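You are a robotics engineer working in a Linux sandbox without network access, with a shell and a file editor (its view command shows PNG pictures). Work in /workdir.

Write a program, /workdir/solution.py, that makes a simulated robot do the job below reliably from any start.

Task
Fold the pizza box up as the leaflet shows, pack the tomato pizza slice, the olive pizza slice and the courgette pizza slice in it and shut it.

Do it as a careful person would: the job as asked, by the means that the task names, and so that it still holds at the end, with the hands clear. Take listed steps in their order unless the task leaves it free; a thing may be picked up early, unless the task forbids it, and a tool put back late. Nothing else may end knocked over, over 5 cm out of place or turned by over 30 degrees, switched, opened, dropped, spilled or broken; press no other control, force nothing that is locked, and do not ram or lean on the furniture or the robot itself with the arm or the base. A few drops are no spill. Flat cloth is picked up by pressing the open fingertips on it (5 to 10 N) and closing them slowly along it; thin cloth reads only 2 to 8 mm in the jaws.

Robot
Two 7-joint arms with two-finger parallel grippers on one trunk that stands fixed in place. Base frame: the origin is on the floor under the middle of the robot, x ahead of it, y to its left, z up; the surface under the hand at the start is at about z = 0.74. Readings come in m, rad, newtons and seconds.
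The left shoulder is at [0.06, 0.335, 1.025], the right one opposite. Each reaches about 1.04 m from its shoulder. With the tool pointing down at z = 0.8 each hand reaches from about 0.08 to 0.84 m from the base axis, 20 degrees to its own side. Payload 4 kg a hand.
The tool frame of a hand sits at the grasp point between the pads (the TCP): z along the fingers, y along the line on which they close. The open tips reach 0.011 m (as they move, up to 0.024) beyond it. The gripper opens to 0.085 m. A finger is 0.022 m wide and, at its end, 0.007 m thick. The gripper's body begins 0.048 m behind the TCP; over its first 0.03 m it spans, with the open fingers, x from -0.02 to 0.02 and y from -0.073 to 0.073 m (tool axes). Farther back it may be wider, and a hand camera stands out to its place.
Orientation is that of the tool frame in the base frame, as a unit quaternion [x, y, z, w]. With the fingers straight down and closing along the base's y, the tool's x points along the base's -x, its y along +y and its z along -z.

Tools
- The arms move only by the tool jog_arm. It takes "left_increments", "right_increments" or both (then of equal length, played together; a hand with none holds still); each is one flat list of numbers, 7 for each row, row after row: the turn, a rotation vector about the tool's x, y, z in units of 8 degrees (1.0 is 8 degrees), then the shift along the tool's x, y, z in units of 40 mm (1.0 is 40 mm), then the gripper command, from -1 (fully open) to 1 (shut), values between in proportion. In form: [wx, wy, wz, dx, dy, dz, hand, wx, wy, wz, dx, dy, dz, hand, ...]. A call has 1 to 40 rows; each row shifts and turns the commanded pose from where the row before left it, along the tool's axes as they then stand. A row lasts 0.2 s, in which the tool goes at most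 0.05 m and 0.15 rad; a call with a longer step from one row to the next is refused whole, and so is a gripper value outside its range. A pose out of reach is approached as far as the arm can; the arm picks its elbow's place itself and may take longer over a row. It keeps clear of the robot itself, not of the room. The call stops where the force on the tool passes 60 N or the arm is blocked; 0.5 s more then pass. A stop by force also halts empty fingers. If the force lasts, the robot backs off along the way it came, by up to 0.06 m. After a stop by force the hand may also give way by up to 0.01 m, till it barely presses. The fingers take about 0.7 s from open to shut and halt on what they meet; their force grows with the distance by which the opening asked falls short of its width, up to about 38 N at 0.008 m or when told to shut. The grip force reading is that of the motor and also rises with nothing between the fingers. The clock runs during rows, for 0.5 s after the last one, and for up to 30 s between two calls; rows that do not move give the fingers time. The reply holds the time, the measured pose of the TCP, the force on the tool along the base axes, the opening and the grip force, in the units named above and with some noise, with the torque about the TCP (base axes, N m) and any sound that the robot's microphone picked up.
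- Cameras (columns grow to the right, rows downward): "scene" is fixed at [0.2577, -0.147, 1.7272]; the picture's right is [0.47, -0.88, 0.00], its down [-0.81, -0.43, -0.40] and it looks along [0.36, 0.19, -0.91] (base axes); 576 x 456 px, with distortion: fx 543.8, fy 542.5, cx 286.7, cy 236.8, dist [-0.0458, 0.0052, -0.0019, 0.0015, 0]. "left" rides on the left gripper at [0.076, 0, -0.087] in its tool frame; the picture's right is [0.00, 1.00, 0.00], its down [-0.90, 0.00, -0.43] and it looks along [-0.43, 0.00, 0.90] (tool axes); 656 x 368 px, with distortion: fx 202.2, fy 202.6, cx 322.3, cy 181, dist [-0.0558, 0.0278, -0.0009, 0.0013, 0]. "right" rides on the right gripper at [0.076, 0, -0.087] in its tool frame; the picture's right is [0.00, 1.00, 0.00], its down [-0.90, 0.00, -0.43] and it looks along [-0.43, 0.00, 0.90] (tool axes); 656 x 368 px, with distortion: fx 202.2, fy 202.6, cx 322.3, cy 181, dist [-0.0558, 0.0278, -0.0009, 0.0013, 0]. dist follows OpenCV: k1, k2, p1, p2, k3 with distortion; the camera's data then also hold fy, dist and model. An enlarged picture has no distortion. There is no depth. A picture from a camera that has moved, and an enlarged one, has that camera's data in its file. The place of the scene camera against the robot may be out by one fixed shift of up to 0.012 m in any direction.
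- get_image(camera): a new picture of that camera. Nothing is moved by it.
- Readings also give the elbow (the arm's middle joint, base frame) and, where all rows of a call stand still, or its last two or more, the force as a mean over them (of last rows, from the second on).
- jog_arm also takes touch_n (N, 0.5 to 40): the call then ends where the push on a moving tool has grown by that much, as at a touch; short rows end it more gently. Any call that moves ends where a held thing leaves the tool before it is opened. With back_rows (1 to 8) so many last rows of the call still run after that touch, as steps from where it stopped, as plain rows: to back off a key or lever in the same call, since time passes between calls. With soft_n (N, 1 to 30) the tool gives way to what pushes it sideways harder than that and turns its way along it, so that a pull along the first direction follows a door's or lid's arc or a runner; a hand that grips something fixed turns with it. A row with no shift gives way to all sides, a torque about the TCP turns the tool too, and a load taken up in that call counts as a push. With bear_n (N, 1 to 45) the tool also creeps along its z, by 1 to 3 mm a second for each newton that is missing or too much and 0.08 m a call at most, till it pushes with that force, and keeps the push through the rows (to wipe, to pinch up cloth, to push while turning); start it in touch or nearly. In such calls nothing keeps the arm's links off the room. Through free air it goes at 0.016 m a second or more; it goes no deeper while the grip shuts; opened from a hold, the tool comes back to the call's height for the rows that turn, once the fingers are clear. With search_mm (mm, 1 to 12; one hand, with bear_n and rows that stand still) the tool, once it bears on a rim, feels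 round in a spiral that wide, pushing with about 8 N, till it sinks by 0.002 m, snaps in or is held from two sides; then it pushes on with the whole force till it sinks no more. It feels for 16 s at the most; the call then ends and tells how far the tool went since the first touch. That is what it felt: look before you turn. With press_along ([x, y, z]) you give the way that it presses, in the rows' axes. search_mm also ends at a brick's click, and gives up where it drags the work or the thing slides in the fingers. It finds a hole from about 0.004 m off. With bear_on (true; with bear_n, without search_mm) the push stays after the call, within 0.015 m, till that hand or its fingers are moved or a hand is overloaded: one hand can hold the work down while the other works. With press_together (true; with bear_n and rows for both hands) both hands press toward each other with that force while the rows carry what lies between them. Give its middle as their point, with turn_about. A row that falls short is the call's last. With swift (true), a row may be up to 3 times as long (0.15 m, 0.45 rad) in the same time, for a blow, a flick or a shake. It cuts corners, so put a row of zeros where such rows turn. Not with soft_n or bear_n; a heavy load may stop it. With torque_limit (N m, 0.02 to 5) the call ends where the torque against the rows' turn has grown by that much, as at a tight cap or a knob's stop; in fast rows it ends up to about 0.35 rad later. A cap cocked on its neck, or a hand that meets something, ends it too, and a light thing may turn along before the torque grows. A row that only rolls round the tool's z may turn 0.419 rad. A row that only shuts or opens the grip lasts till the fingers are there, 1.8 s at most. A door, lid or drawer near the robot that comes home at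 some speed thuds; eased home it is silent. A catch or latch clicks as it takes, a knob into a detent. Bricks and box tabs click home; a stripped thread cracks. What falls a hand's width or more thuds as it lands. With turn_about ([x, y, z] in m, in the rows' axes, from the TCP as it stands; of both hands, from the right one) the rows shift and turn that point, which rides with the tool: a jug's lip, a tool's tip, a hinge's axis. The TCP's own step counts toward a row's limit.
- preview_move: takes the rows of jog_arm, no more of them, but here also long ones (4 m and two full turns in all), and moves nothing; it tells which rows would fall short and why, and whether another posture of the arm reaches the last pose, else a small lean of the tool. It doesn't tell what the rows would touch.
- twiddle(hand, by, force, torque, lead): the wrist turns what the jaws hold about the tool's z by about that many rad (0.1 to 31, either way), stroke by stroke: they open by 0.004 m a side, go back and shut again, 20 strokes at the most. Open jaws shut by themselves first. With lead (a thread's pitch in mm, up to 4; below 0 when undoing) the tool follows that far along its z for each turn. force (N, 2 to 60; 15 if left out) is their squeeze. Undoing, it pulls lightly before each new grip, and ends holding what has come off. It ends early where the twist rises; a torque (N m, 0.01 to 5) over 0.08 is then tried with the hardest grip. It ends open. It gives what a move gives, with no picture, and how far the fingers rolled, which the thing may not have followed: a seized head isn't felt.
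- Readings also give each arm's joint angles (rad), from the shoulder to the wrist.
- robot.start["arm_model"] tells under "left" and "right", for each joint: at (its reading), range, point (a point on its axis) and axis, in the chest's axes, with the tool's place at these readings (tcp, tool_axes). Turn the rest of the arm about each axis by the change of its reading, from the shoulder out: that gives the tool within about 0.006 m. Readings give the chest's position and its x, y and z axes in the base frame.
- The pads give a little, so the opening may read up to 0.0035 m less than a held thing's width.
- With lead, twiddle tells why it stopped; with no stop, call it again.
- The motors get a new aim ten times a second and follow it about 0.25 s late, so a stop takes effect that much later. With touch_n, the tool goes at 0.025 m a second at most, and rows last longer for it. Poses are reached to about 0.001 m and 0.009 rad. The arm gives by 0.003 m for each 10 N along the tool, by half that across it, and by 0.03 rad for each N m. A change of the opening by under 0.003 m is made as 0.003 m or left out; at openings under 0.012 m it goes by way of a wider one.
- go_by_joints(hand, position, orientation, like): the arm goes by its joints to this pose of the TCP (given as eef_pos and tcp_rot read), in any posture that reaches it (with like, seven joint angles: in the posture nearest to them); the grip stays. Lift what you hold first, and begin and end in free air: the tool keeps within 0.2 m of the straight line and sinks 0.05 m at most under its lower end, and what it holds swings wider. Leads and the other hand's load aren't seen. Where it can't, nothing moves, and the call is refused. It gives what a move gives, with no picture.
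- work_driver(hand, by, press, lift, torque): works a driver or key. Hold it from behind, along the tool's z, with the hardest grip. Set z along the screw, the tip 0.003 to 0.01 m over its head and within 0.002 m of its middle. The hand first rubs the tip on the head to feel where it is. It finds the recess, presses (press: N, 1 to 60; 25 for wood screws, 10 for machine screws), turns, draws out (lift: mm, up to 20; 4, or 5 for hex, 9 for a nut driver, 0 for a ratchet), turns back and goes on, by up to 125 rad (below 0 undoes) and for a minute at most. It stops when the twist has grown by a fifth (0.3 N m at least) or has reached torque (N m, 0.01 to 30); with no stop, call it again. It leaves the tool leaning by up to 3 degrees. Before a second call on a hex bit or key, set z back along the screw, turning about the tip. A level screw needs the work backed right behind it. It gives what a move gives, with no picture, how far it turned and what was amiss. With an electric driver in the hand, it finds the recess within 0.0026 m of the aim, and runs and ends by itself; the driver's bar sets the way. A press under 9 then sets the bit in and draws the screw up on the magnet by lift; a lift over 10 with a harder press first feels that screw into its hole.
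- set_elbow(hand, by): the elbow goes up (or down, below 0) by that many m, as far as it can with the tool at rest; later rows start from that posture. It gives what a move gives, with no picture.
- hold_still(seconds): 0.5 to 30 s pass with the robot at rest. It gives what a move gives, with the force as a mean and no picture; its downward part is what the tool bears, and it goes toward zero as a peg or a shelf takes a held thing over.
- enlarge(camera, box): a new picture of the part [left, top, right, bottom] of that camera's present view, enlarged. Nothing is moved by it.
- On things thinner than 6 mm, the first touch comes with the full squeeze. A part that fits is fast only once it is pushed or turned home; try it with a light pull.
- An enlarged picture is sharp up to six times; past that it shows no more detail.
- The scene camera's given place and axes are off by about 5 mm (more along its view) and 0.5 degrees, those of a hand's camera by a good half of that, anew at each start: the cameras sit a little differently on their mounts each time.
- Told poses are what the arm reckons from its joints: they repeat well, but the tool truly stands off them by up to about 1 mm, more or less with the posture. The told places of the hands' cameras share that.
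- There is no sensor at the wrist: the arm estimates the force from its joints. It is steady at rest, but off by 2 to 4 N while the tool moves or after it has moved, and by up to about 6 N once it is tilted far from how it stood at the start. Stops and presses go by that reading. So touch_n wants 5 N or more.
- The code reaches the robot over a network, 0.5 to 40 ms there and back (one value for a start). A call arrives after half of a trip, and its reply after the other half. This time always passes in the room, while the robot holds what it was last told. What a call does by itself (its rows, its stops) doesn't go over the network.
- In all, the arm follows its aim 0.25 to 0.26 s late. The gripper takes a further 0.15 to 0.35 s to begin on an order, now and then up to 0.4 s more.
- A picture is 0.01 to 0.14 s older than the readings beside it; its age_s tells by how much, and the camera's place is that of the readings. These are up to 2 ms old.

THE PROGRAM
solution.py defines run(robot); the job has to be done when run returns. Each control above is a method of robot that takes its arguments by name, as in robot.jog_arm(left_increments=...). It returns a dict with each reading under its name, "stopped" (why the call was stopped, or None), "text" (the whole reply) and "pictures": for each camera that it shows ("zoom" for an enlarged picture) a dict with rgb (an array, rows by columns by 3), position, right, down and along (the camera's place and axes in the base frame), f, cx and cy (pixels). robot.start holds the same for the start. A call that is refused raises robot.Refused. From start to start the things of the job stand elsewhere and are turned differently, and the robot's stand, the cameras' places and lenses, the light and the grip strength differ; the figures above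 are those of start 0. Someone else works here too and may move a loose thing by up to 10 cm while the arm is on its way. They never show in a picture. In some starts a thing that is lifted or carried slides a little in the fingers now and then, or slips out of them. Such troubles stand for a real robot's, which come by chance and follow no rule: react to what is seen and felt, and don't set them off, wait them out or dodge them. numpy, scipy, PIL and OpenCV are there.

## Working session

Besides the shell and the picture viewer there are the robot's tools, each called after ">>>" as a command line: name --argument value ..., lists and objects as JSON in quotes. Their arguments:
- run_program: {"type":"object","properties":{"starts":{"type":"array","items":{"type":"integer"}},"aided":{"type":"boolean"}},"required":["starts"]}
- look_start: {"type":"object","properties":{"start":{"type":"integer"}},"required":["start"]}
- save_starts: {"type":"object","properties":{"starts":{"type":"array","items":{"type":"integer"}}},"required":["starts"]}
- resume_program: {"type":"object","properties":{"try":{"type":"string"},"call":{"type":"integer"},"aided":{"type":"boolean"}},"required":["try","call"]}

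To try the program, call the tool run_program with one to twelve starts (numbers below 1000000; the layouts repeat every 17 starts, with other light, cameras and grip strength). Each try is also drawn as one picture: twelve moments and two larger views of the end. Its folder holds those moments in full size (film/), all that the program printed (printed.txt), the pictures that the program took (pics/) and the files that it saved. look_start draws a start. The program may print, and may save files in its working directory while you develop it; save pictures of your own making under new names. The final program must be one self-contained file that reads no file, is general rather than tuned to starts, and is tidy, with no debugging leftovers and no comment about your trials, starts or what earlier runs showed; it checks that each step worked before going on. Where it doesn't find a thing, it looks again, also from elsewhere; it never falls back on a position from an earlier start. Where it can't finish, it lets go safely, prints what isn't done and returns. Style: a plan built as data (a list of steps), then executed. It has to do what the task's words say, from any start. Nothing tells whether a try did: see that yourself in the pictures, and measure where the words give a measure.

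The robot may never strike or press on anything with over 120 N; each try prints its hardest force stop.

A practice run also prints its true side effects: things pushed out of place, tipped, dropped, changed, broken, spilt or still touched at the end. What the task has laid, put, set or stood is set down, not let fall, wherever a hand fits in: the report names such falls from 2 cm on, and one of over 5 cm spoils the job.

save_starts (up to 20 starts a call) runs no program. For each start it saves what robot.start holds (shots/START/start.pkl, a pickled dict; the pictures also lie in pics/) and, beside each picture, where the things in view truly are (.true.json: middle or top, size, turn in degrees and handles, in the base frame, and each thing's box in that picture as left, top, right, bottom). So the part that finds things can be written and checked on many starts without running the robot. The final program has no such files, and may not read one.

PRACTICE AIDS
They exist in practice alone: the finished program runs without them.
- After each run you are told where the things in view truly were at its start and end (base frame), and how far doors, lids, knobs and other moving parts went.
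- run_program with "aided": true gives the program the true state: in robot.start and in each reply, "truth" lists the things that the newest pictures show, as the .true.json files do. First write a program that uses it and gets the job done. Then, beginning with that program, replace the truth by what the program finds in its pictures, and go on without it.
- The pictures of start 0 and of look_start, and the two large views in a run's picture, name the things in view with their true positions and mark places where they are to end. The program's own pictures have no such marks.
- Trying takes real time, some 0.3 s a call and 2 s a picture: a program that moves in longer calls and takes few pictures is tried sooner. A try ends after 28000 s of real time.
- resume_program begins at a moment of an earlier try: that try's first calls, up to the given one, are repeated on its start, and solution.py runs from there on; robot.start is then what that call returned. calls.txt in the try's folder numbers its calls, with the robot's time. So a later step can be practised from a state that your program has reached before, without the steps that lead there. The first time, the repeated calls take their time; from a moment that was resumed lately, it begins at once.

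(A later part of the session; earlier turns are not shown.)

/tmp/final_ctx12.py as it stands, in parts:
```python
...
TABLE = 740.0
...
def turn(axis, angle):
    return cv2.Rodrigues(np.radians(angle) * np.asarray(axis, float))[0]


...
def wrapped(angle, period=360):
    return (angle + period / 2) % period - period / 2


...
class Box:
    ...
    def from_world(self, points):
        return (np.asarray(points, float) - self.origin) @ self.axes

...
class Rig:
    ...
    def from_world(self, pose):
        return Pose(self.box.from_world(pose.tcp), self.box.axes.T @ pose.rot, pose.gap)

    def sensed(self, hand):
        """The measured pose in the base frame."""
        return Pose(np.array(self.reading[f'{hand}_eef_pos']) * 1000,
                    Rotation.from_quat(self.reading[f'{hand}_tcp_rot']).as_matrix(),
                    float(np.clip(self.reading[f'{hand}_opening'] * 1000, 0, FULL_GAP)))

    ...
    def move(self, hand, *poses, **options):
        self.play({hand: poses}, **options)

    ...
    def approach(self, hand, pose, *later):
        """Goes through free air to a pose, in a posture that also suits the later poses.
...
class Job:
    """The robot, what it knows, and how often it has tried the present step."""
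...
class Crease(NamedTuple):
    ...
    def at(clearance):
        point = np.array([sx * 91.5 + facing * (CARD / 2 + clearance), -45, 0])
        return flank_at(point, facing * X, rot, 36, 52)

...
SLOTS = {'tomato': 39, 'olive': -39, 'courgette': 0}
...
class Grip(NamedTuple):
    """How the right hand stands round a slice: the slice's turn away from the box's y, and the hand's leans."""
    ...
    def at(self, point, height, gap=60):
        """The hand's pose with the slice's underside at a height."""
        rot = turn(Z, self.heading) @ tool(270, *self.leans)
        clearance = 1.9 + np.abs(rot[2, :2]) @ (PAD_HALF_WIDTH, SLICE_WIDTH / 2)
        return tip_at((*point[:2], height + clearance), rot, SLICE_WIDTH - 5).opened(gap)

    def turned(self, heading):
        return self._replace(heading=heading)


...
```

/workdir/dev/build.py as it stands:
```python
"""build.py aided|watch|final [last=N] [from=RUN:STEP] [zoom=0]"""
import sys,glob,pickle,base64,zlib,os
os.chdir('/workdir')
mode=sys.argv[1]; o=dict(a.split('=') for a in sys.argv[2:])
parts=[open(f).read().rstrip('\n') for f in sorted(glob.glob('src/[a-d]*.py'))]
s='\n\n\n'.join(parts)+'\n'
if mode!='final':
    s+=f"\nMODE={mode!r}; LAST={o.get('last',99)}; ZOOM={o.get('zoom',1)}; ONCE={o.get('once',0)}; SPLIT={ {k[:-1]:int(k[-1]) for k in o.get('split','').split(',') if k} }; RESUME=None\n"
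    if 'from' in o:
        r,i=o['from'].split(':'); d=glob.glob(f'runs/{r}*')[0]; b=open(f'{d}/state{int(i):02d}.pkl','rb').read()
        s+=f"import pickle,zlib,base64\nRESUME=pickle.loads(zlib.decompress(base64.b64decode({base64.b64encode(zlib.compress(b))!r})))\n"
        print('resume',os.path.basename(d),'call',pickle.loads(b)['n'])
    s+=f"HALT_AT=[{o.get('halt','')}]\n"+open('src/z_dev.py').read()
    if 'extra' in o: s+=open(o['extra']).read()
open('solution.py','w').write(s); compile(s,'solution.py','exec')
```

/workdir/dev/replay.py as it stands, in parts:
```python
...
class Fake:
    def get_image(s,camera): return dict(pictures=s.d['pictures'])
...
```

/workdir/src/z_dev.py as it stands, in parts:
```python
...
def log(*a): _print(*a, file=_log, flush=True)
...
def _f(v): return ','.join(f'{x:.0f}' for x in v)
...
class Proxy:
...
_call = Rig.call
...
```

```bash
cd /workdir; cat src/b_rig.py; cat src/z_dev.py
```

```text
# ---------------------------------------------------------------- moving the arms

class Arm:
    """Kinematics and stiffness of one arm, in the base frame."""

    JOINT_GIVE = np.diag([1.12, 1.1, 0.88, 1.07, 4.1, 3.1, 3.1])  # mrad for each N m
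    WRIST_GIVE = 0.29  # mm for each N along the tool
    SWIVELS = (-1.3, -1.0, -0.75, -0.5, -0.25, 0.0)
    FREE_JOINTS = [0, 1, 3, 4, 5, 6]

    def __init__(self, start, hand):
        model = start['arm_model'][hand]
        chest, place = np.array(start['chest axes']).T, np.array(start['chest position'])
        self.home = np.array(model['at'])
        self.low, self.high = np.array(model['range']).T
        self.points = (np.array(model['point']) @ chest.T + place) * 1000
        self.axes = np.array(model['axis']) @ chest.T
        self.axes /= np.linalg.norm(self.axes, axis=1, keepdims=True)
        self.tcp = (chest @ model['tcp'] + place) * 1000
        self.rot = chest @ np.array(model['tool_axes']).T
        self.shoulder = self.points[1]

    def forward(self, joints):
        """The TCP, the tool's axes, and a point and the direction of each joint's axis."""
        rot, shift, points, axes = np.eye(3), np.zeros(3), [], []
        for point, axis, change in zip(self.points, self.axes, np.degrees(joints - self.home)):
            points.append(rot @ point + shift)
            axes.append(rot @ axis)
            rot = rot @ turn(axis, change)
            shift = points[-1] - rot @ point
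        return rot @ self.tcp + shift, rot @ self.rot, np.array(points), np.array(axes)

    def inverse(self, joints, pose):
        """Joint angles for a pose, found from the given ones with the elbow's swivel kept; or None."""
        joints = joints.copy()
        for _ in range(25):
            tcp, rot, points, axes = self.forward(joints)
            error = np.r_[pose.tcp - tcp, 300 * cv2.Rodrigues(pose.rot @ rot.T)[0].ravel()]
            if np.linalg.norm(error) < 0.5:
                return joints
            jac = np.vstack([np.cross(axes, tcp - points).T, 300 * axes.T])[:, self.FREE_JOINTS]
            change = np.linalg.solve(jac.T @ jac + 60 * np.eye(6), jac.T @ error)
            joints[self.FREE_JOINTS] += change * min(1, 0.4 / np.abs(change).max())
        return None

    def facing(self, swivel, pose):
        """An easy posture, with the arm turned toward a pose and the hand spun to suit it."""
        joints = np.array([0, 0.8, swivel, 1.4, -0.7 * swivel, 1.2, 0])
        tcp, _, _, axes = self.forward(joints)
        now, wanted = tcp - self.shoulder, pose.tcp - self.shoulder
        joints[0] = np.arctan2(np.cross(now, wanted)[2], now[:2] @ wanted[:2]) * axes[0, 2]
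        _, rot, _, axes = self.forward(joints)
        spin = rot.T @ pose.rot
        joints[6] = np.arctan2(spin[1, 0] - spin[0, 1], spin[0, 0] + spin[1, 1]) * (axes[6] @ rot[:, 2])
        return joints

    def follow(self, swivel, poses):
        """The joint angles at a run of poses, with neither the shoulder nor the elbow flipped; or None."""
        joints, path = self.facing(swivel, poses[0]), []
        for pose in poses:
            joints = self.inverse(joints, pose)
            if joints is None or joints[[1, 3]].min() < 0:
                return None
            if not path:
                joints[6] = wrapped(joints[6], 2 * np.pi)
            path.append(joints)

    def posture(self, poses):
        """How much joint travel the best posture leaves at all the poses, and that posture at the first."""
        best = (-np.inf, None)
        for swivel in self.SWIVELS:
            path = self.follow(swivel, poses)
            if path is not None:
                room = min((path - self.low).min(), (self.high - path).min(), path[:, 5].min(), 0.5)
                score = room - 0.1 * abs(swivel + 0.6)
                if score > best[0]:
                    best = (score, path[0])
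        return best

    def lowest(self, first, last):
        """How low over the table the hand comes on the straight way between two sets of joint angles."""
        places = map(self.forward, np.linspace(first, last, 15))
        return min((HAND_HULL @ rot[2]).min() + tcp[2] for tcp, rot, _, _ in places) - TABLE

    def give(self, joints):
        """The matrix that turns a force on the fingertips (N) into the shift of the TCP."""
        tcp, rot, points, axes = self.forward(joints)
        at_tcp = np.cross(axes, tcp - points).T / 1000
        at_tip = np.cross(axes, tcp + rot[:, 2] * finger_length(0) - points).T / 1000
        return at_tcp @ self.JOINT_GIVE @ at_tip.T + self.WRIST_GIVE * np.outer(rot[:, 2], rot[:, 2])


class Pin(NamedTuple):
    """A way to hold the box down. With a `gap`, the fingers come open and shut on the card before they press."""
    hand: str
    touch: Pose
    force: float
    gap: float = 0.0


class Hold(NamedTuple):
    """The pin that is in place, with its hand's aim and give in the base frame."""
    pin: Pin
    aim: Pose
    give: np.ndarray


class Rig:
    """Moves the hands through poses that are given in the box frame."""

    MOST_GIVE = 28.0  # a hand that lags its aim by much more counts as blocked
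    FREE_AIR = 80.0  # the height from which a hand is well clear of the box's walls

    def __init__(self, robot, box):
        self.robot, self.box, self.reading = robot, box, robot.start
        self.arms = {hand: Arm(robot.start, hand) for hand in HANDS}
        self.aim = {hand: self.sensed(hand) for hand in HANDS}
        self.hold = None
        self.clicks = 0

    def to_world(self, pose):
        return Pose(self.box.to_world(pose.tcp), self.box.axes @ pose.rot, pose.gap)

    def from_world(self, pose):
        return Pose(self.box.from_world(pose.tcp), self.box.axes.T @ pose.rot, pose.gap)

    def sensed(self, hand):
        """The measured pose in the base frame."""
        return Pose(np.array(self.reading[f'{hand}_eef_pos']) * 1000,
                    Rotation.from_quat(self.reading[f'{hand}_tcp_rot']).as_matrix(),
                    float(np.clip(self.reading[f'{hand}_opening'] * 1000, 0, FULL_GAP)))

    def pose(self, hand):
        return self.from_world(self.sensed(hand))

    def aimed(self, hand):
        return self.from_world(self.aim[hand])

    def lag(self, hand):
        """How far the hand is pushed off its aim."""
        return self.pose(hand).tcp - self.aimed(hand).tcp

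    def squeeze(self, hand):
        return self.reading[f'{hand}_finger_force']

    def felt_slip(self):
        """Whether the last move was stopped because a held thing seemed to leave the fingers."""
        return 'left the tool' in str(self.reading['stopped'])

    def joints(self, hand):
        return np.array(self.reading[f'{hand}_joint angles'])

    def give(self, hand):
        return self.box.axes.T @ self.arms[hand].give(self.joints(hand)) @ self.box.axes

    def lean_for(self, hand, point):
        """The lean toward its shoulder that a hand needs to reach a point with some travel to spare."""
        distance = np.linalg.norm((self.box.to_world(point) - self.arms[hand].shoulder)[:2])
        return float(np.degrees(np.arcsin(np.clip((distance - 700) / HAND_LENGTH, 0, 0.5))))

    def resting_within_reach(self, hand, point, rot):
        """The shut fingertips rest on a point, leaned further toward the shoulder if the arm needs that."""
        wrist = point - rot[:, 2] * HAND_LENGTH
        inward = unit((self.box.from_world(self.arms[hand].shoulder) - wrist) * (1, 1, 0))
        return resting_on(point, turn(np.cross(Z, inward), self.lean_for(hand, wrist)) @ rot)

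    def call(self, control, **arguments):
        """Tells whether the robot has accepted a call."""
        try:
            self.reading = getattr(self.robot, control)(**arguments)
        except self.robot.Refused:
            return False
        self.clicks += str(self.reading.get('heard')).count('click')
        if self.reading['stopped']:
            self.resync()
            raise Halt(f'the arm stopped: {self.reading["stopped"]}')
        return True

    def resync(self):
        """After a stop, the robot aims at where its hands are."""
        self.aim = {hand: self.sensed(hand).opened(self.aim[hand].gap) for hand in HANDS}
        self.hold = None

    def offset(self, hand, pose):
        """The shift (base frame) and the turn (tool frame, rad) from a hand's aim to a pose."""
        aim = self.aim[hand]
        return pose.tcp - aim.tcp, Rotation.from_matrix(aim.rot.T @ pose.rot).as_rotvec()

    def rows(self, hand, pose, count):
        shift, spin = (part / count for part in self.offset(hand, pose))
        rot, rows = self.aim[hand].rot, []
        for _ in range(count):
            rows.append([*np.degrees(spin) / 8, *rot.T @ shift / 40, 1 - 2 * pose.gap / FULL_GAP])
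            rot = rot @ cv2.Rodrigues(spin)[0]
        self.aim[hand] = pose
        return rows

    def play(self, ways, step=35, swing=0.14, brace=None, **options):
        """Moves each hand through its list of poses, in step with the other.

        A row goes at most `step` and turns at most `swing` (rad). With `brace`, the holding hand
        gets ready, as the move goes on, to bear that sideways force without creeping.
        """
        rows = {hand: [] for hand in ways}
        for index in range(max(map(len, ways.values()))):
            poses = {hand: self.to_world(way[min(index, len(way) - 1)]) for hand, way in ways.items()}
            sizes = [np.linalg.norm(self.offset(hand, pose), axis=1) / (step, swing) for hand, pose in poses.items()]
            count = max(1, int(np.ceil(np.max(sizes))))
            for hand, pose in poses.items():
                rows[hand] += self.rows(hand, pose, count)
        total = len(next(iter(rows.values())))
        if brace is not None:
            pin, aim, give = self.hold
            rows[pin.hand] = self.rows(pin.hand, aim.moved(-give @ self.box.axes @ brace), total)
        for way in rows.values():
            way.append([0] * 6 + way[-1][6:])
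        for first in range(0, total + 1, 40):
            increments = {f'{hand}_increments': np.ravel(way[first:first + 40]).tolist() for hand, way in rows.items()}
            if not self.call('jog_arm', **increments, **options):
                self.resync()
                raise Halt('the move was refused')
        for hand in ways:
            if np.linalg.norm(self.lag(hand)) > 8 and np.linalg.norm(self.reading[f'{hand}_ft_force']) < 4:
                self.aim[hand] = self.sensed(hand).opened(self.aim[hand].gap)
                raise Halt(f'the {hand} arm fell short')

    def move(self, hand, *poses, **options):
        self.play({hand: poses}, **options)

    def grip(self, hand, gap):
        self.move(hand, self.aimed(hand).opened(gap))

    def wait(self, seconds):
        self.call('hold_still', seconds=seconds)

    def within_reach(self, hand, pose):
        """A pose from which to look, drawn in toward the shoulder if the arm would have to stretch for it."""
        out = (pose.tcp - self.box.from_world(self.arms[hand].shoulder)) * (1, 1, 0)
        return pose.moved(-out * max(0, 1 - 660 / np.linalg.norm(out)))

    def posture(self, hand, poses):
        return self.arms[hand].posture([self.to_world(pose) for pose in poses])

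    def approach(self, hand, pose, *later):
        """Goes through free air to a pose, in a posture that also suits the later poses.

        A move by the joints can sag on its way. Such a one begins and ends that much higher.
        """
        _, joints = self.posture(hand, (pose, *later))
        if joints is None:
            raise Halt(f'the work is out of the {hand} arm\'s reach')
        lift = max(self.FREE_AIR - self.arms[hand].lowest(self.joints(hand), joints), 0)
        if lift:
            self.move(hand, self.aimed(hand).raised(lift))
        if not self.go(hand, pose.raised(lift), joints):
            self.detour(hand, pose.raised(lift), joints)
        if np.linalg.norm(self.aimed(hand).tcp - pose.tcp) + abs(self.aim[hand].gap - pose.gap) > 1:
            self.move(hand, pose)

    def go(self, hand, pose, joints):
        """Moves a hand by its joints. Tells whether the robot has found a way."""
        goal = self.to_world(pose)
        found = self.call('go_by_joints', hand=hand, position=list(goal.tcp / 1000),
                          orientation=list(Rotation.from_matrix(goal.rot).as_quat()), like=list(joints))
        if found:
            self.aim[hand] = goal.opened(self.aim[hand].gap)
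        return found

    def detour(self, hand, pose, joints):
        """Goes by the joints in two halves, which sag less, and with a wider berth round the other hand."""
        berth = np.array([0, 60 if hand == 'left' else -60, 25])
        halfway = (self.joints(hand) + joints) / 2
        middle = self.from_world(Pose(*self.arms[hand].forward(halfway)[:2]))
        sag = max(min(self.pose(hand).tcp[2], pose.tcp[2]) - middle.tcp[2], 0)
        self.go(hand, middle.raised(sag).moved(berth), halfway)
        if not self.go(hand, pose.moved(berth), joints):
            raise Halt(f'the {hand} arm finds no way')
        self.move(hand, pose.opened(self.aim[hand].gap))

    def pressed(self, hand, pose, force):
        """The aim at which a hand that touches at a pose presses straight down with a force."""
        sink = self.give(hand)[:, 2]
        return pose.moved(-sink * min(force, self.MOST_GIVE / np.linalg.norm(sink)))

    def pin(self, pin):
        """Pins the box down, from a pose above the spot."""
        hand, touch, force, gap = pin
        self.move(hand, touch.opened(gap).raised(12), touch.opened(gap).raised(1))
        if gap:
            self.move(hand, touch.raised(1))
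        self.move(hand, self.pressed(hand, touch, force), step=6)
        self.hold = Hold(pin, self.aim[hand], self.box.axes @ self.give(hand) @ self.box.axes.T)

    def holds(self, pin):
        """Whether a pin is in place: its hand is at its spot on the box and bears on it."""
        return (self.hold is not None and self.hold.pin is pin and self.lag(pin.hand)[2] > 3
                and np.linalg.norm(self.pose(pin.hand).tcp - pin.touch.tcp) < 20)

    def unpin(self):
        pin, self.hold = self.hold.pin, None
        self.lift_off(pin.hand, 100, pin.gap)

    def lift_off(self, hand, height, gap=0.0):
        """Eases a pressing hand's force off where it stands, opens it to a gap, then lifts it."""
        rest = self.aimed(hand)._replace(tcp=self.pose(hand).tcp)
        if gap:
            self.move(hand, rest, step=8)
            self.grip(hand, gap)
        self.move(hand, rest.opened(gap).raised(4), step=8)
        self.move(hand, rest.opened(gap).raised(height))

    def let_go(self):
        """Draws both hands back along their fingers and up, clear of everything on the table."""
        for hand in HANDS:
            for _ in range(2):
                pose = self.pose(hand)._replace(gap=self.aim[hand].gap)
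                if pose.tip[2] >= 95:
                    break
                try:
                    if self.squeeze(hand) > 0.6:
                        pose = pose.opened(min(self.sensed(hand).gap + 14, FULL_GAP))
                        self.move(hand, pose)
                    back = pose.backed(min((110 - pose.tip[2]) / -pose.rot[2, 2], 200))
                    self.move(hand, back, step=20)
                except Halt:
                    continue
        self.hold = None




# ================================================================ dev hooks
import pickle as _pk, sys as _sys, time as _time, base64 as _b64, traceback as _tb
_log = open('log.txt', 'a')
_print = print
def log(*a): _print(*a, file=_log, flush=True)
def print(*a): log('!!', *a); _print(*a)
def _f(v): return ','.join(f'{x:.0f}' for x in v)
TRUE_NAMES = {n: 'pizza box ' + n.replace('near', 'left').replace('far', 'right').replace('wing', 'lid wing').replace('flap', 'lid flap') for n in PANELS}
def _short(n): return ''.join(w[0] for w in n.split()) if n not in ('flap', 'far wing') else n[:2] + n[-1]


class Proxy:
    def __init__(s, robot):
        s.r, s.Refused, s.start, s.n, s.T, s.now = robot, robot.Refused, dict(robot.start), 0, {}, {}
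        s.shown, s.pics, s.last = {}, 0, robot.start
        s.note(robot.start)
    def note(s, r):
        if r.get('truth') is not None:
            s.now = {t['name']: t for t in r['truth']}; s.T.update(s.now)
    def __getattr__(s, name):
        def f(**k):
            s.n += 1
            r = getattr(s.r, name)(**k); s.note(r)
            if 'left_eef_pos' in r: s.last = r
            return r
        return f
    def truth(s):
        b = Box(); t = s.T.get('pizza box')
        if not t: return None
        b.origin[:2] = np.array(t['centre'][:2]) * 1000; b.yaw = t['yaw']
        pv = {'left side': (-91.5, 0), 'right side': (91.5, 0), 'front wall': (0, -81.5), 'back wall': (0, 81.5)}
        A, Q = [(0, 0)], [b.origin[:2].copy()]
        for k, v in pv.items():
            if 'pizza box ' + k in s.now: A.append(v); Q.append(np.array(s.now['pizza box ' + k]['pivot'][:2]) * 1000)
        if len(A) > 3:
            A = np.array(A) @ [1, 1j]; Q = np.array(Q) @ [1, 1j]; z = np.vdot(A - A.mean(), Q - Q.mean()); z /= abs(z); c = Q.mean() - z * A.mean()
            b.origin[:2] = c.real, c.imag; b.yaw = float(np.degrees(np.angle(z)))
        for n in PANELS:
            if TRUE_NAMES[n] in s.T: b.angle[n] = s.T[TRUE_NAMES[n]]['now']
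        return b
    def changes(s):
        b = s.truth()
        if b is None: return ''
        d = {_short(n): round(a) for n, a in b.angle.items()}; d['@'] = f'{_f(b.origin[:2])},{b.yaw:.0f}'
        if s.T['pizza box']['tilt']: d['@'] += f"t{s.T['pizza box']['tilt']}"
        for k in ('tomato', 'olive', 'courgette'):
            t = s.T.get(k + ' pizza slice')
            if t: d[k[:3]] = f"{_f(np.array(t['centre']) * 1000)},{t['yaw']:.0f},{t['tilt']}"
        o = ' '.join(f'{k}={v}' for k, v in d.items() if s.shown.get(k, 0) != v); s.shown.update(d); return o


_call = Rig.call
def _logged(self, control, **k):
    fr, where = _sys._getframe(1), []
    while fr and fr.f_code.co_name != '_perform':
        if 'self' not in fr.f_locals and fr.f_code.co_name not in ('perform', 'stand_by', 'roll'): where.append(f'{fr.f_code.co_name[:9]}:{fr.f_lineno}')
        fr = fr.f_back
    aim = dict(self.aim)
    try:
        accepted = _call(self, control, **k)
        if not accepted: log('!! REFUSED', control)
    finally:
        r = self.reading; o = f"{self.robot.n} {r['clock']:.0f}s {where[0] if where else ''}{'' if control == 'jog_arm' else ' ' + control[:4]}"
        for h in HANDS:
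            F = self.box.axes.T @ r[f'{h}_ft_force']; e = self.box.axes.T @ (self.sensed(h).tcp - aim[h].tcp)
            if f'{h}_increments' in k or k.get('hand') == h or (control == 'hold_still' and h == 'right' and r['right_opening'] > .02):
                o += f' {h[0].upper()}'
                if control == 'jog_arm' and (np.linalg.norm(e) > 1.5 or np.linalg.norm(F) > 4): o += f' e{_f(e)} F{_f(F)}'
                q = np.array(r[f'{h}_joint angles']); m = np.minimum(q - self.arms[h].low, self.arms[h].high - q)
                if m.min() < .12: o += f' q{m.argmin() + 1}!{m.min():.2f}'
                if r[f'{h}_finger_force'] > .5 and r[f'{h}_opening'] > .002: o += f" o{r[f'{h}_opening'] * 1000:.1f}/{r[f'{h}_finger_force']}"
        if r.get('heard'): o += f" HEARD {r['heard']}"
        log(o, '|', self.robot.changes())
        _pk.dump((self.robot.n, where, {a: b for a, b in r.items() if a not in ('pictures', 'text', 'truth', 'arm_model')}, {h: tuple(p) for h, p in aim.items()}, self.robot.now), open('data.pkl', 'ab'))
    if HALT_AT and self.robot.n >= HALT_AT[0]:
        HALT_AT.pop(0); raise Halt('INJECTED')
    return accepted
Rig.call = _logged
_move = Rig.move
def _split(self, hand, *poses, **options):
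    if _sys._getframe(1).f_code.co_name in SPLIT:
        for i in range(0, len(poses), SPLIT[_sys._getframe(1).f_code.co_name]): _move(self, hand, *poses[i:i + SPLIT[_sys._getframe(1).f_code.co_name]], **options)
    else: _move(self, hand, *poses, **options)
Rig.move = _split


def _diff(b, t, lim=2.0):
    if t is None: return ''
    o = t.from_world(b.origin)
    return f'ERR {o[0]:+.1f},{o[1]:+.1f},{b.yaw - t.yaw:+.1f} ' + ' '.join(f'{_short(n)}{b.angle[n] - t.angle[n]:+.0f}' for n in PANELS if abs(b.angle[n] - t.angle[n]) > lim)


_view, _look, _calibrate, _find_blank, _find_slices = Eyes.view, Eyes.look, Eyes.calibrate, Eyes.find_blank, find_slices
_PICS, _EYES = {}, []
def _save(s, tag, before, **more):
    robot = s.robot; t = robot.truth()
    _pk.dump(dict(tag=tag, n=robot.n, pictures=dict(_PICS), reading={k: v for k, v in s.rig.reading.items() if k not in ('pictures', 'text', 'truth', 'arm_model')},
                  truth=t and vars(t), belief=vars(before), after=vars(s.box), mounts=s.mounts, things=dict(robot.T), now=list(robot.now), **more), open(f'v{robot.n:03d}_{tag}.pkl', 'wb'))
    _PICS.clear()
def _view2(s, hand):
    v = _view(s, hand); _PICS[hand] = v.picture; _EYES[:] = [s]
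    by = _sys._getframe(1).f_code.co_name
    if by in ('hover_over_slice', 'spot_slice'): _save(s, 'slice', s.box)
    if by == 'still_lies':
        L = _sys._getframe(1).f_locals; _save(s, 'low', s.box, centre=L['centre'], heading=L['heading'])
        sc, _, pts = match_sauce(v, L['sauce'], 76, 2, [s.box.yaw + 90 + L['heading']], L['sauce']); b = np.unravel_index(sc.argmax(), sc.shape)
        log('  LOW', f"{sc[np.linalg.norm(pts - L['sauce'], axis=2) < 6].max():.2f} best {sc.max():.2f} at", _f((pts[b] - L['sauce']) @ turn(Z, s.box.yaw + L['heading'])))
    if by == 'note_grip': _save(s, 'grip', s.box)
    if by == 'slip':
        _save(s, 'held', s.box); h = s.rig.sensed('right')
        R = [cv2.minMaxLoc(cv2.matchTemplate(toppings(v, h, d, (62, 20)), s.gripped, cv2.TM_CCOEFF_NORMED)) for d in (0, 6, 18, 26, 40, 60)]
        log('  HELD', *[f'{r[1]:.2f}' for r in R], R[0][3][1] - 22, R[0][3][0] - 6)
    return v
_views = Eyes.views
def _views2(s):
    v = _views(s)
    by = _sys._getframe(1).f_code.co_name
    if by in ('survey', 'find_blank'): _save(s, by, s.box)
    return v
def _look2(s, bends=None):
    before, t0 = s.box.varied(), _time.process_time()
    ok = _look(s, bends); t0 = _time.process_time() - t0
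    e, n = support(s.box, s.latest) if ok else (np.ones(len(PANELS)), np.zeros(len(PANELS)))
    moved = before.from_world(s.box.origin)
    log(f'{s.robot.n} LOOK', '' if ok else 'LOST', f'{t0:.1f}s {e.sum():.0f}:{n.sum() / e.sum():.2f} moved {moved[0]:.1f},{moved[1]:.1f},{s.box.yaw - before.yaw:.1f}',
        *[f'{_short(k)}={s.box.angle[k]:.1f}({e[i]:.0f}:{n[i] / max(e[i], 1):.2f})' for i, k in enumerate(PANELS) if k in (bends or {})], _diff(s.box, s.robot.truth()))
    _save(s, 'look', before, bends=bends, ok=ok)
    return ok
def _calibrate2(s, far, views):
    _calibrate(s, far, views)
    log('CALIB', _f(s.box.origin), f'{s.box.yaw:.1f}', _diff(s.box, s.robot.truth()), 'edge', s.table.edge, 'best', s.table.best_place(s.box), 'loose', len(s.loose), {h: m.round(1).tolist() for h, m in s.mounts.items()})
def _find_blank2(s):
    v = _find_blank(s); log('BLANK', _f(s.box.origin), s.box.yaw, _diff(s.box, s.robot.truth())); return v
def find_slices(view, box, *a):
    found = _find_slices(view, box, *a); o = []
    for p in found:
        c = box.from_world(p.centre); o.append(f"{max(p.likeness, key=p.likeness.get)[:3]}@{_f(c)},{wrapped(p.yaw - box.yaw - 90, 180):.0f}")
        T = [t for k, t in _EYES[0].robot.T.items() if k.endswith('slice')] if _EYES else []
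        if T:
            t = min(T, key=lambda t: np.linalg.norm(np.array(t['centre']) * 1000 - p.centre)); d = (p.centre + 10 * Z - np.array(t['centre']) * 1000) @ turn(Z, t['yaw'])
            o[-1] += f"[{t['name'][:3]} {_f(d)},{wrapped(p.yaw - t['yaw'], 180):.0f}]"
    line = 'SLICES ' + ' '.join(o)
    if line != globals().get('_LASTS'): log(line)
    globals()['_LASTS'] = line
    return found
Eyes.view, Eyes.views, Eyes.look, Eyes.calibrate, Eyes.find_blank = _view2, _views2, _look2, _calibrate2, _find_blank2


def _state(job):
    h, e = job.rig.hold, job.eyes
    return dict(n=job.rig.robot.n, box=vars(job.box), aim={k: tuple(p) for k, p in job.rig.aim.items()}, hold=h and (h.pin.hand, tuple(h.pin.touch.tip), tuple(h.aim), h.give),
                mounts=e.mounts, loose=[tuple(p) for p in e.loose], table=e.table and vars(e.table), T=job.rig.robot.T,
                start={k: job.rig.robot.start[k] for k in ('arm_model', 'chest axes', 'chest position')})


_perform, _run = perform, run
def perform(job, step):
    if _sys._getframe(1).f_code.co_name != 'run':
        log('== 1 reslide'); return _perform(job, step)
    index = _sys._getframe(1).f_locals['index']
    if RESUME and index < RESUME['index']: return True
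    if index > LAST: return False
    if RESUME and index == RESUME['index']:
        R = RESUME; vars(job.box).update(R['box']); job.rig.aim = {k: Pose(*p) for k, p in R['aim'].items()}
        job.rig.hold = R['hold'] and Hold(min((BASE_BY_RIGHT, BASE_BY_LEFT, WALL_BY_RIGHT, *LID_BY_RIGHT.values()), key=lambda p: np.linalg.norm(p.touch.tip - R['hold'][1])), Pose(*R['hold'][2]), R['hold'][3])
        job.eyes.mounts, job.eyes.loose = R['mounts'], [Slice(*p) for p in R['loose']]; job.eyes.table = Table.__new__(Table); vars(job.eyes.table).update(R['table'])
        job.eyes.look()
    _pk.dump(dict(_state(job), index=index), open(f'state{index:02d}.pkl', 'wb'))
    globals()['TRIES'] = globals()['HALTS'] = ONCE or TRIES
    log(f'== {index} {step.name} (call {job.rig.robot.n})')
    ok = _perform(job, step)
    _pk.dump(dict(_state(job), index=index + ok), open(f'state{index + 1 if ok else 99:02d}.pkl', 'wb'))
    return ok


def run(robot):
    proxy = Proxy(robot)
    if RESUME:
        proxy.start.update(RESUME['start']); proxy.n = RESUME['n']; proxy.T = {**RESUME['T'], **proxy.now}
    try:
        _run(proxy)
    except Exception:
        log(_tb.format_exc()); raise
    log('cpu', round(_time.process_time()))
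```

```bash
cd /workdir; cat > dev/g6.py <<'EOF'
ASKS = [39.5, 40.0, 40.5]
def run(robot):
    proxy = Proxy(robot); job = Job(proxy); rig = job.rig; rig.call = lambda c, **k: _call(rig, c, **k)
    rng = np.random.default_rng(int(robot.start['right_eef_pos'][0] * 1e4))
    job.box.origin = np.array([550., 100, TABLE]); S = []
    def do(f, *a, **k):
        t = rig.reading['clock']; st = ''
        try: f(*a, **k)
        except Halt: st = '!'
        r = rig.reading; return st, r['right_opening'] * 1000, r['right_finger_force'], r['clock'] - t
    first = int(rng.integers(len(ASKS)))
    for i, kind in enumerate(SLOTS):
        ask = ASKS[(first + i) % len(ASKS)]; o = f'{kind[:3]} {ask}:'
        def rel():
            t = proxy.T[kind + ' pizza slice']; s = rig.sensed('right'); return np.r_[(np.array(t['centre']) * 1000 - s.tcp) @ s.rot, t['tilt']]
        for k in range(5):
            t = proxy.T[kind + ' pizza slice']; c = job.box.from_world(np.array(t['centre']) * 1000 - 10 * Z); h = wrapped(t['yaw'] - 90, 180)
            c = c - turn(Z, t['yaw']) @ X * 6 + np.r_[rng.uniform(-1.5, 1.5, 2), 0]
            grip = Grip(h + rng.uniform(-1.5, 1.5), (10, 0))
            try:
                if k == 0: rig.approach('right', grip.at(c, 110), grip.at(c, 10))
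                rig.move('right', grip.at(c, c[2] + 28, 60), grip.at(c, c[2], 60))
            except Halt: break
            _time.sleep(rng.uniform(0, .1))
            st, op, f, dt = do(rig.grip, 'right', ask); kick = bool(st or f > 4.5 or abs(op - ask) > 1.7)
            do(rig.wait, 1); M = np.mean([do(rig.wait, .5)[1:3] for _ in range(4)], 0)
            proxy.get_image(camera='right'); r0 = rel(); stops = 0
            g2 = grip.turned(h * .5); c2 = c + (0, -40, 0)
            for pose, opt in ((grip.at(c, 40, ask), dict(step=10)), (g2.at(c2, 40, ask), dict(step=20, swing=.1)), (g2.at(c2, 66, ask), dict(step=25)), (grip.at(c, 66, ask), dict(step=25, swing=.1)), (grip.at(c, 36, ask), dict(step=15))):
                for _ in range(5):
                    st = do(rig.move, 'right', pose, **opt)[0]; stops += bool(st)
                    if not st: break
            proxy.get_image(camera='right'); d = rel() - r0
            for _ in range(5):
                st = do(rig.move, 'right', grip.at(c, c[2] + .5, ask), step=5, touch_n=8)[0]; stops += bool(st)
                if not st: break
            do(rig.grip, 'right', 44); do(rig.move, 'right', grip.at(c, 60, 60)); proxy.get_image(camera='right')
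            S.append((kind, k, ask, kick, op, f, *M, stops, *d)); _pk.dump(S, open('trials.pkl', 'wb'))
            o += f" [{'K' if kick else ''}{M[0]:.1f}/{M[1]:.2f} s{stops} {_f(d)}]"
            if proxy.T[kind + ' pizza slice']['tilt'] > 10: break
        do(rig.move, 'right', grip.at(c, 110))
        log(o)
EOF
python3 dev/build.py aided extra=dev/g6.py && echo ok
```

```text
ok
```

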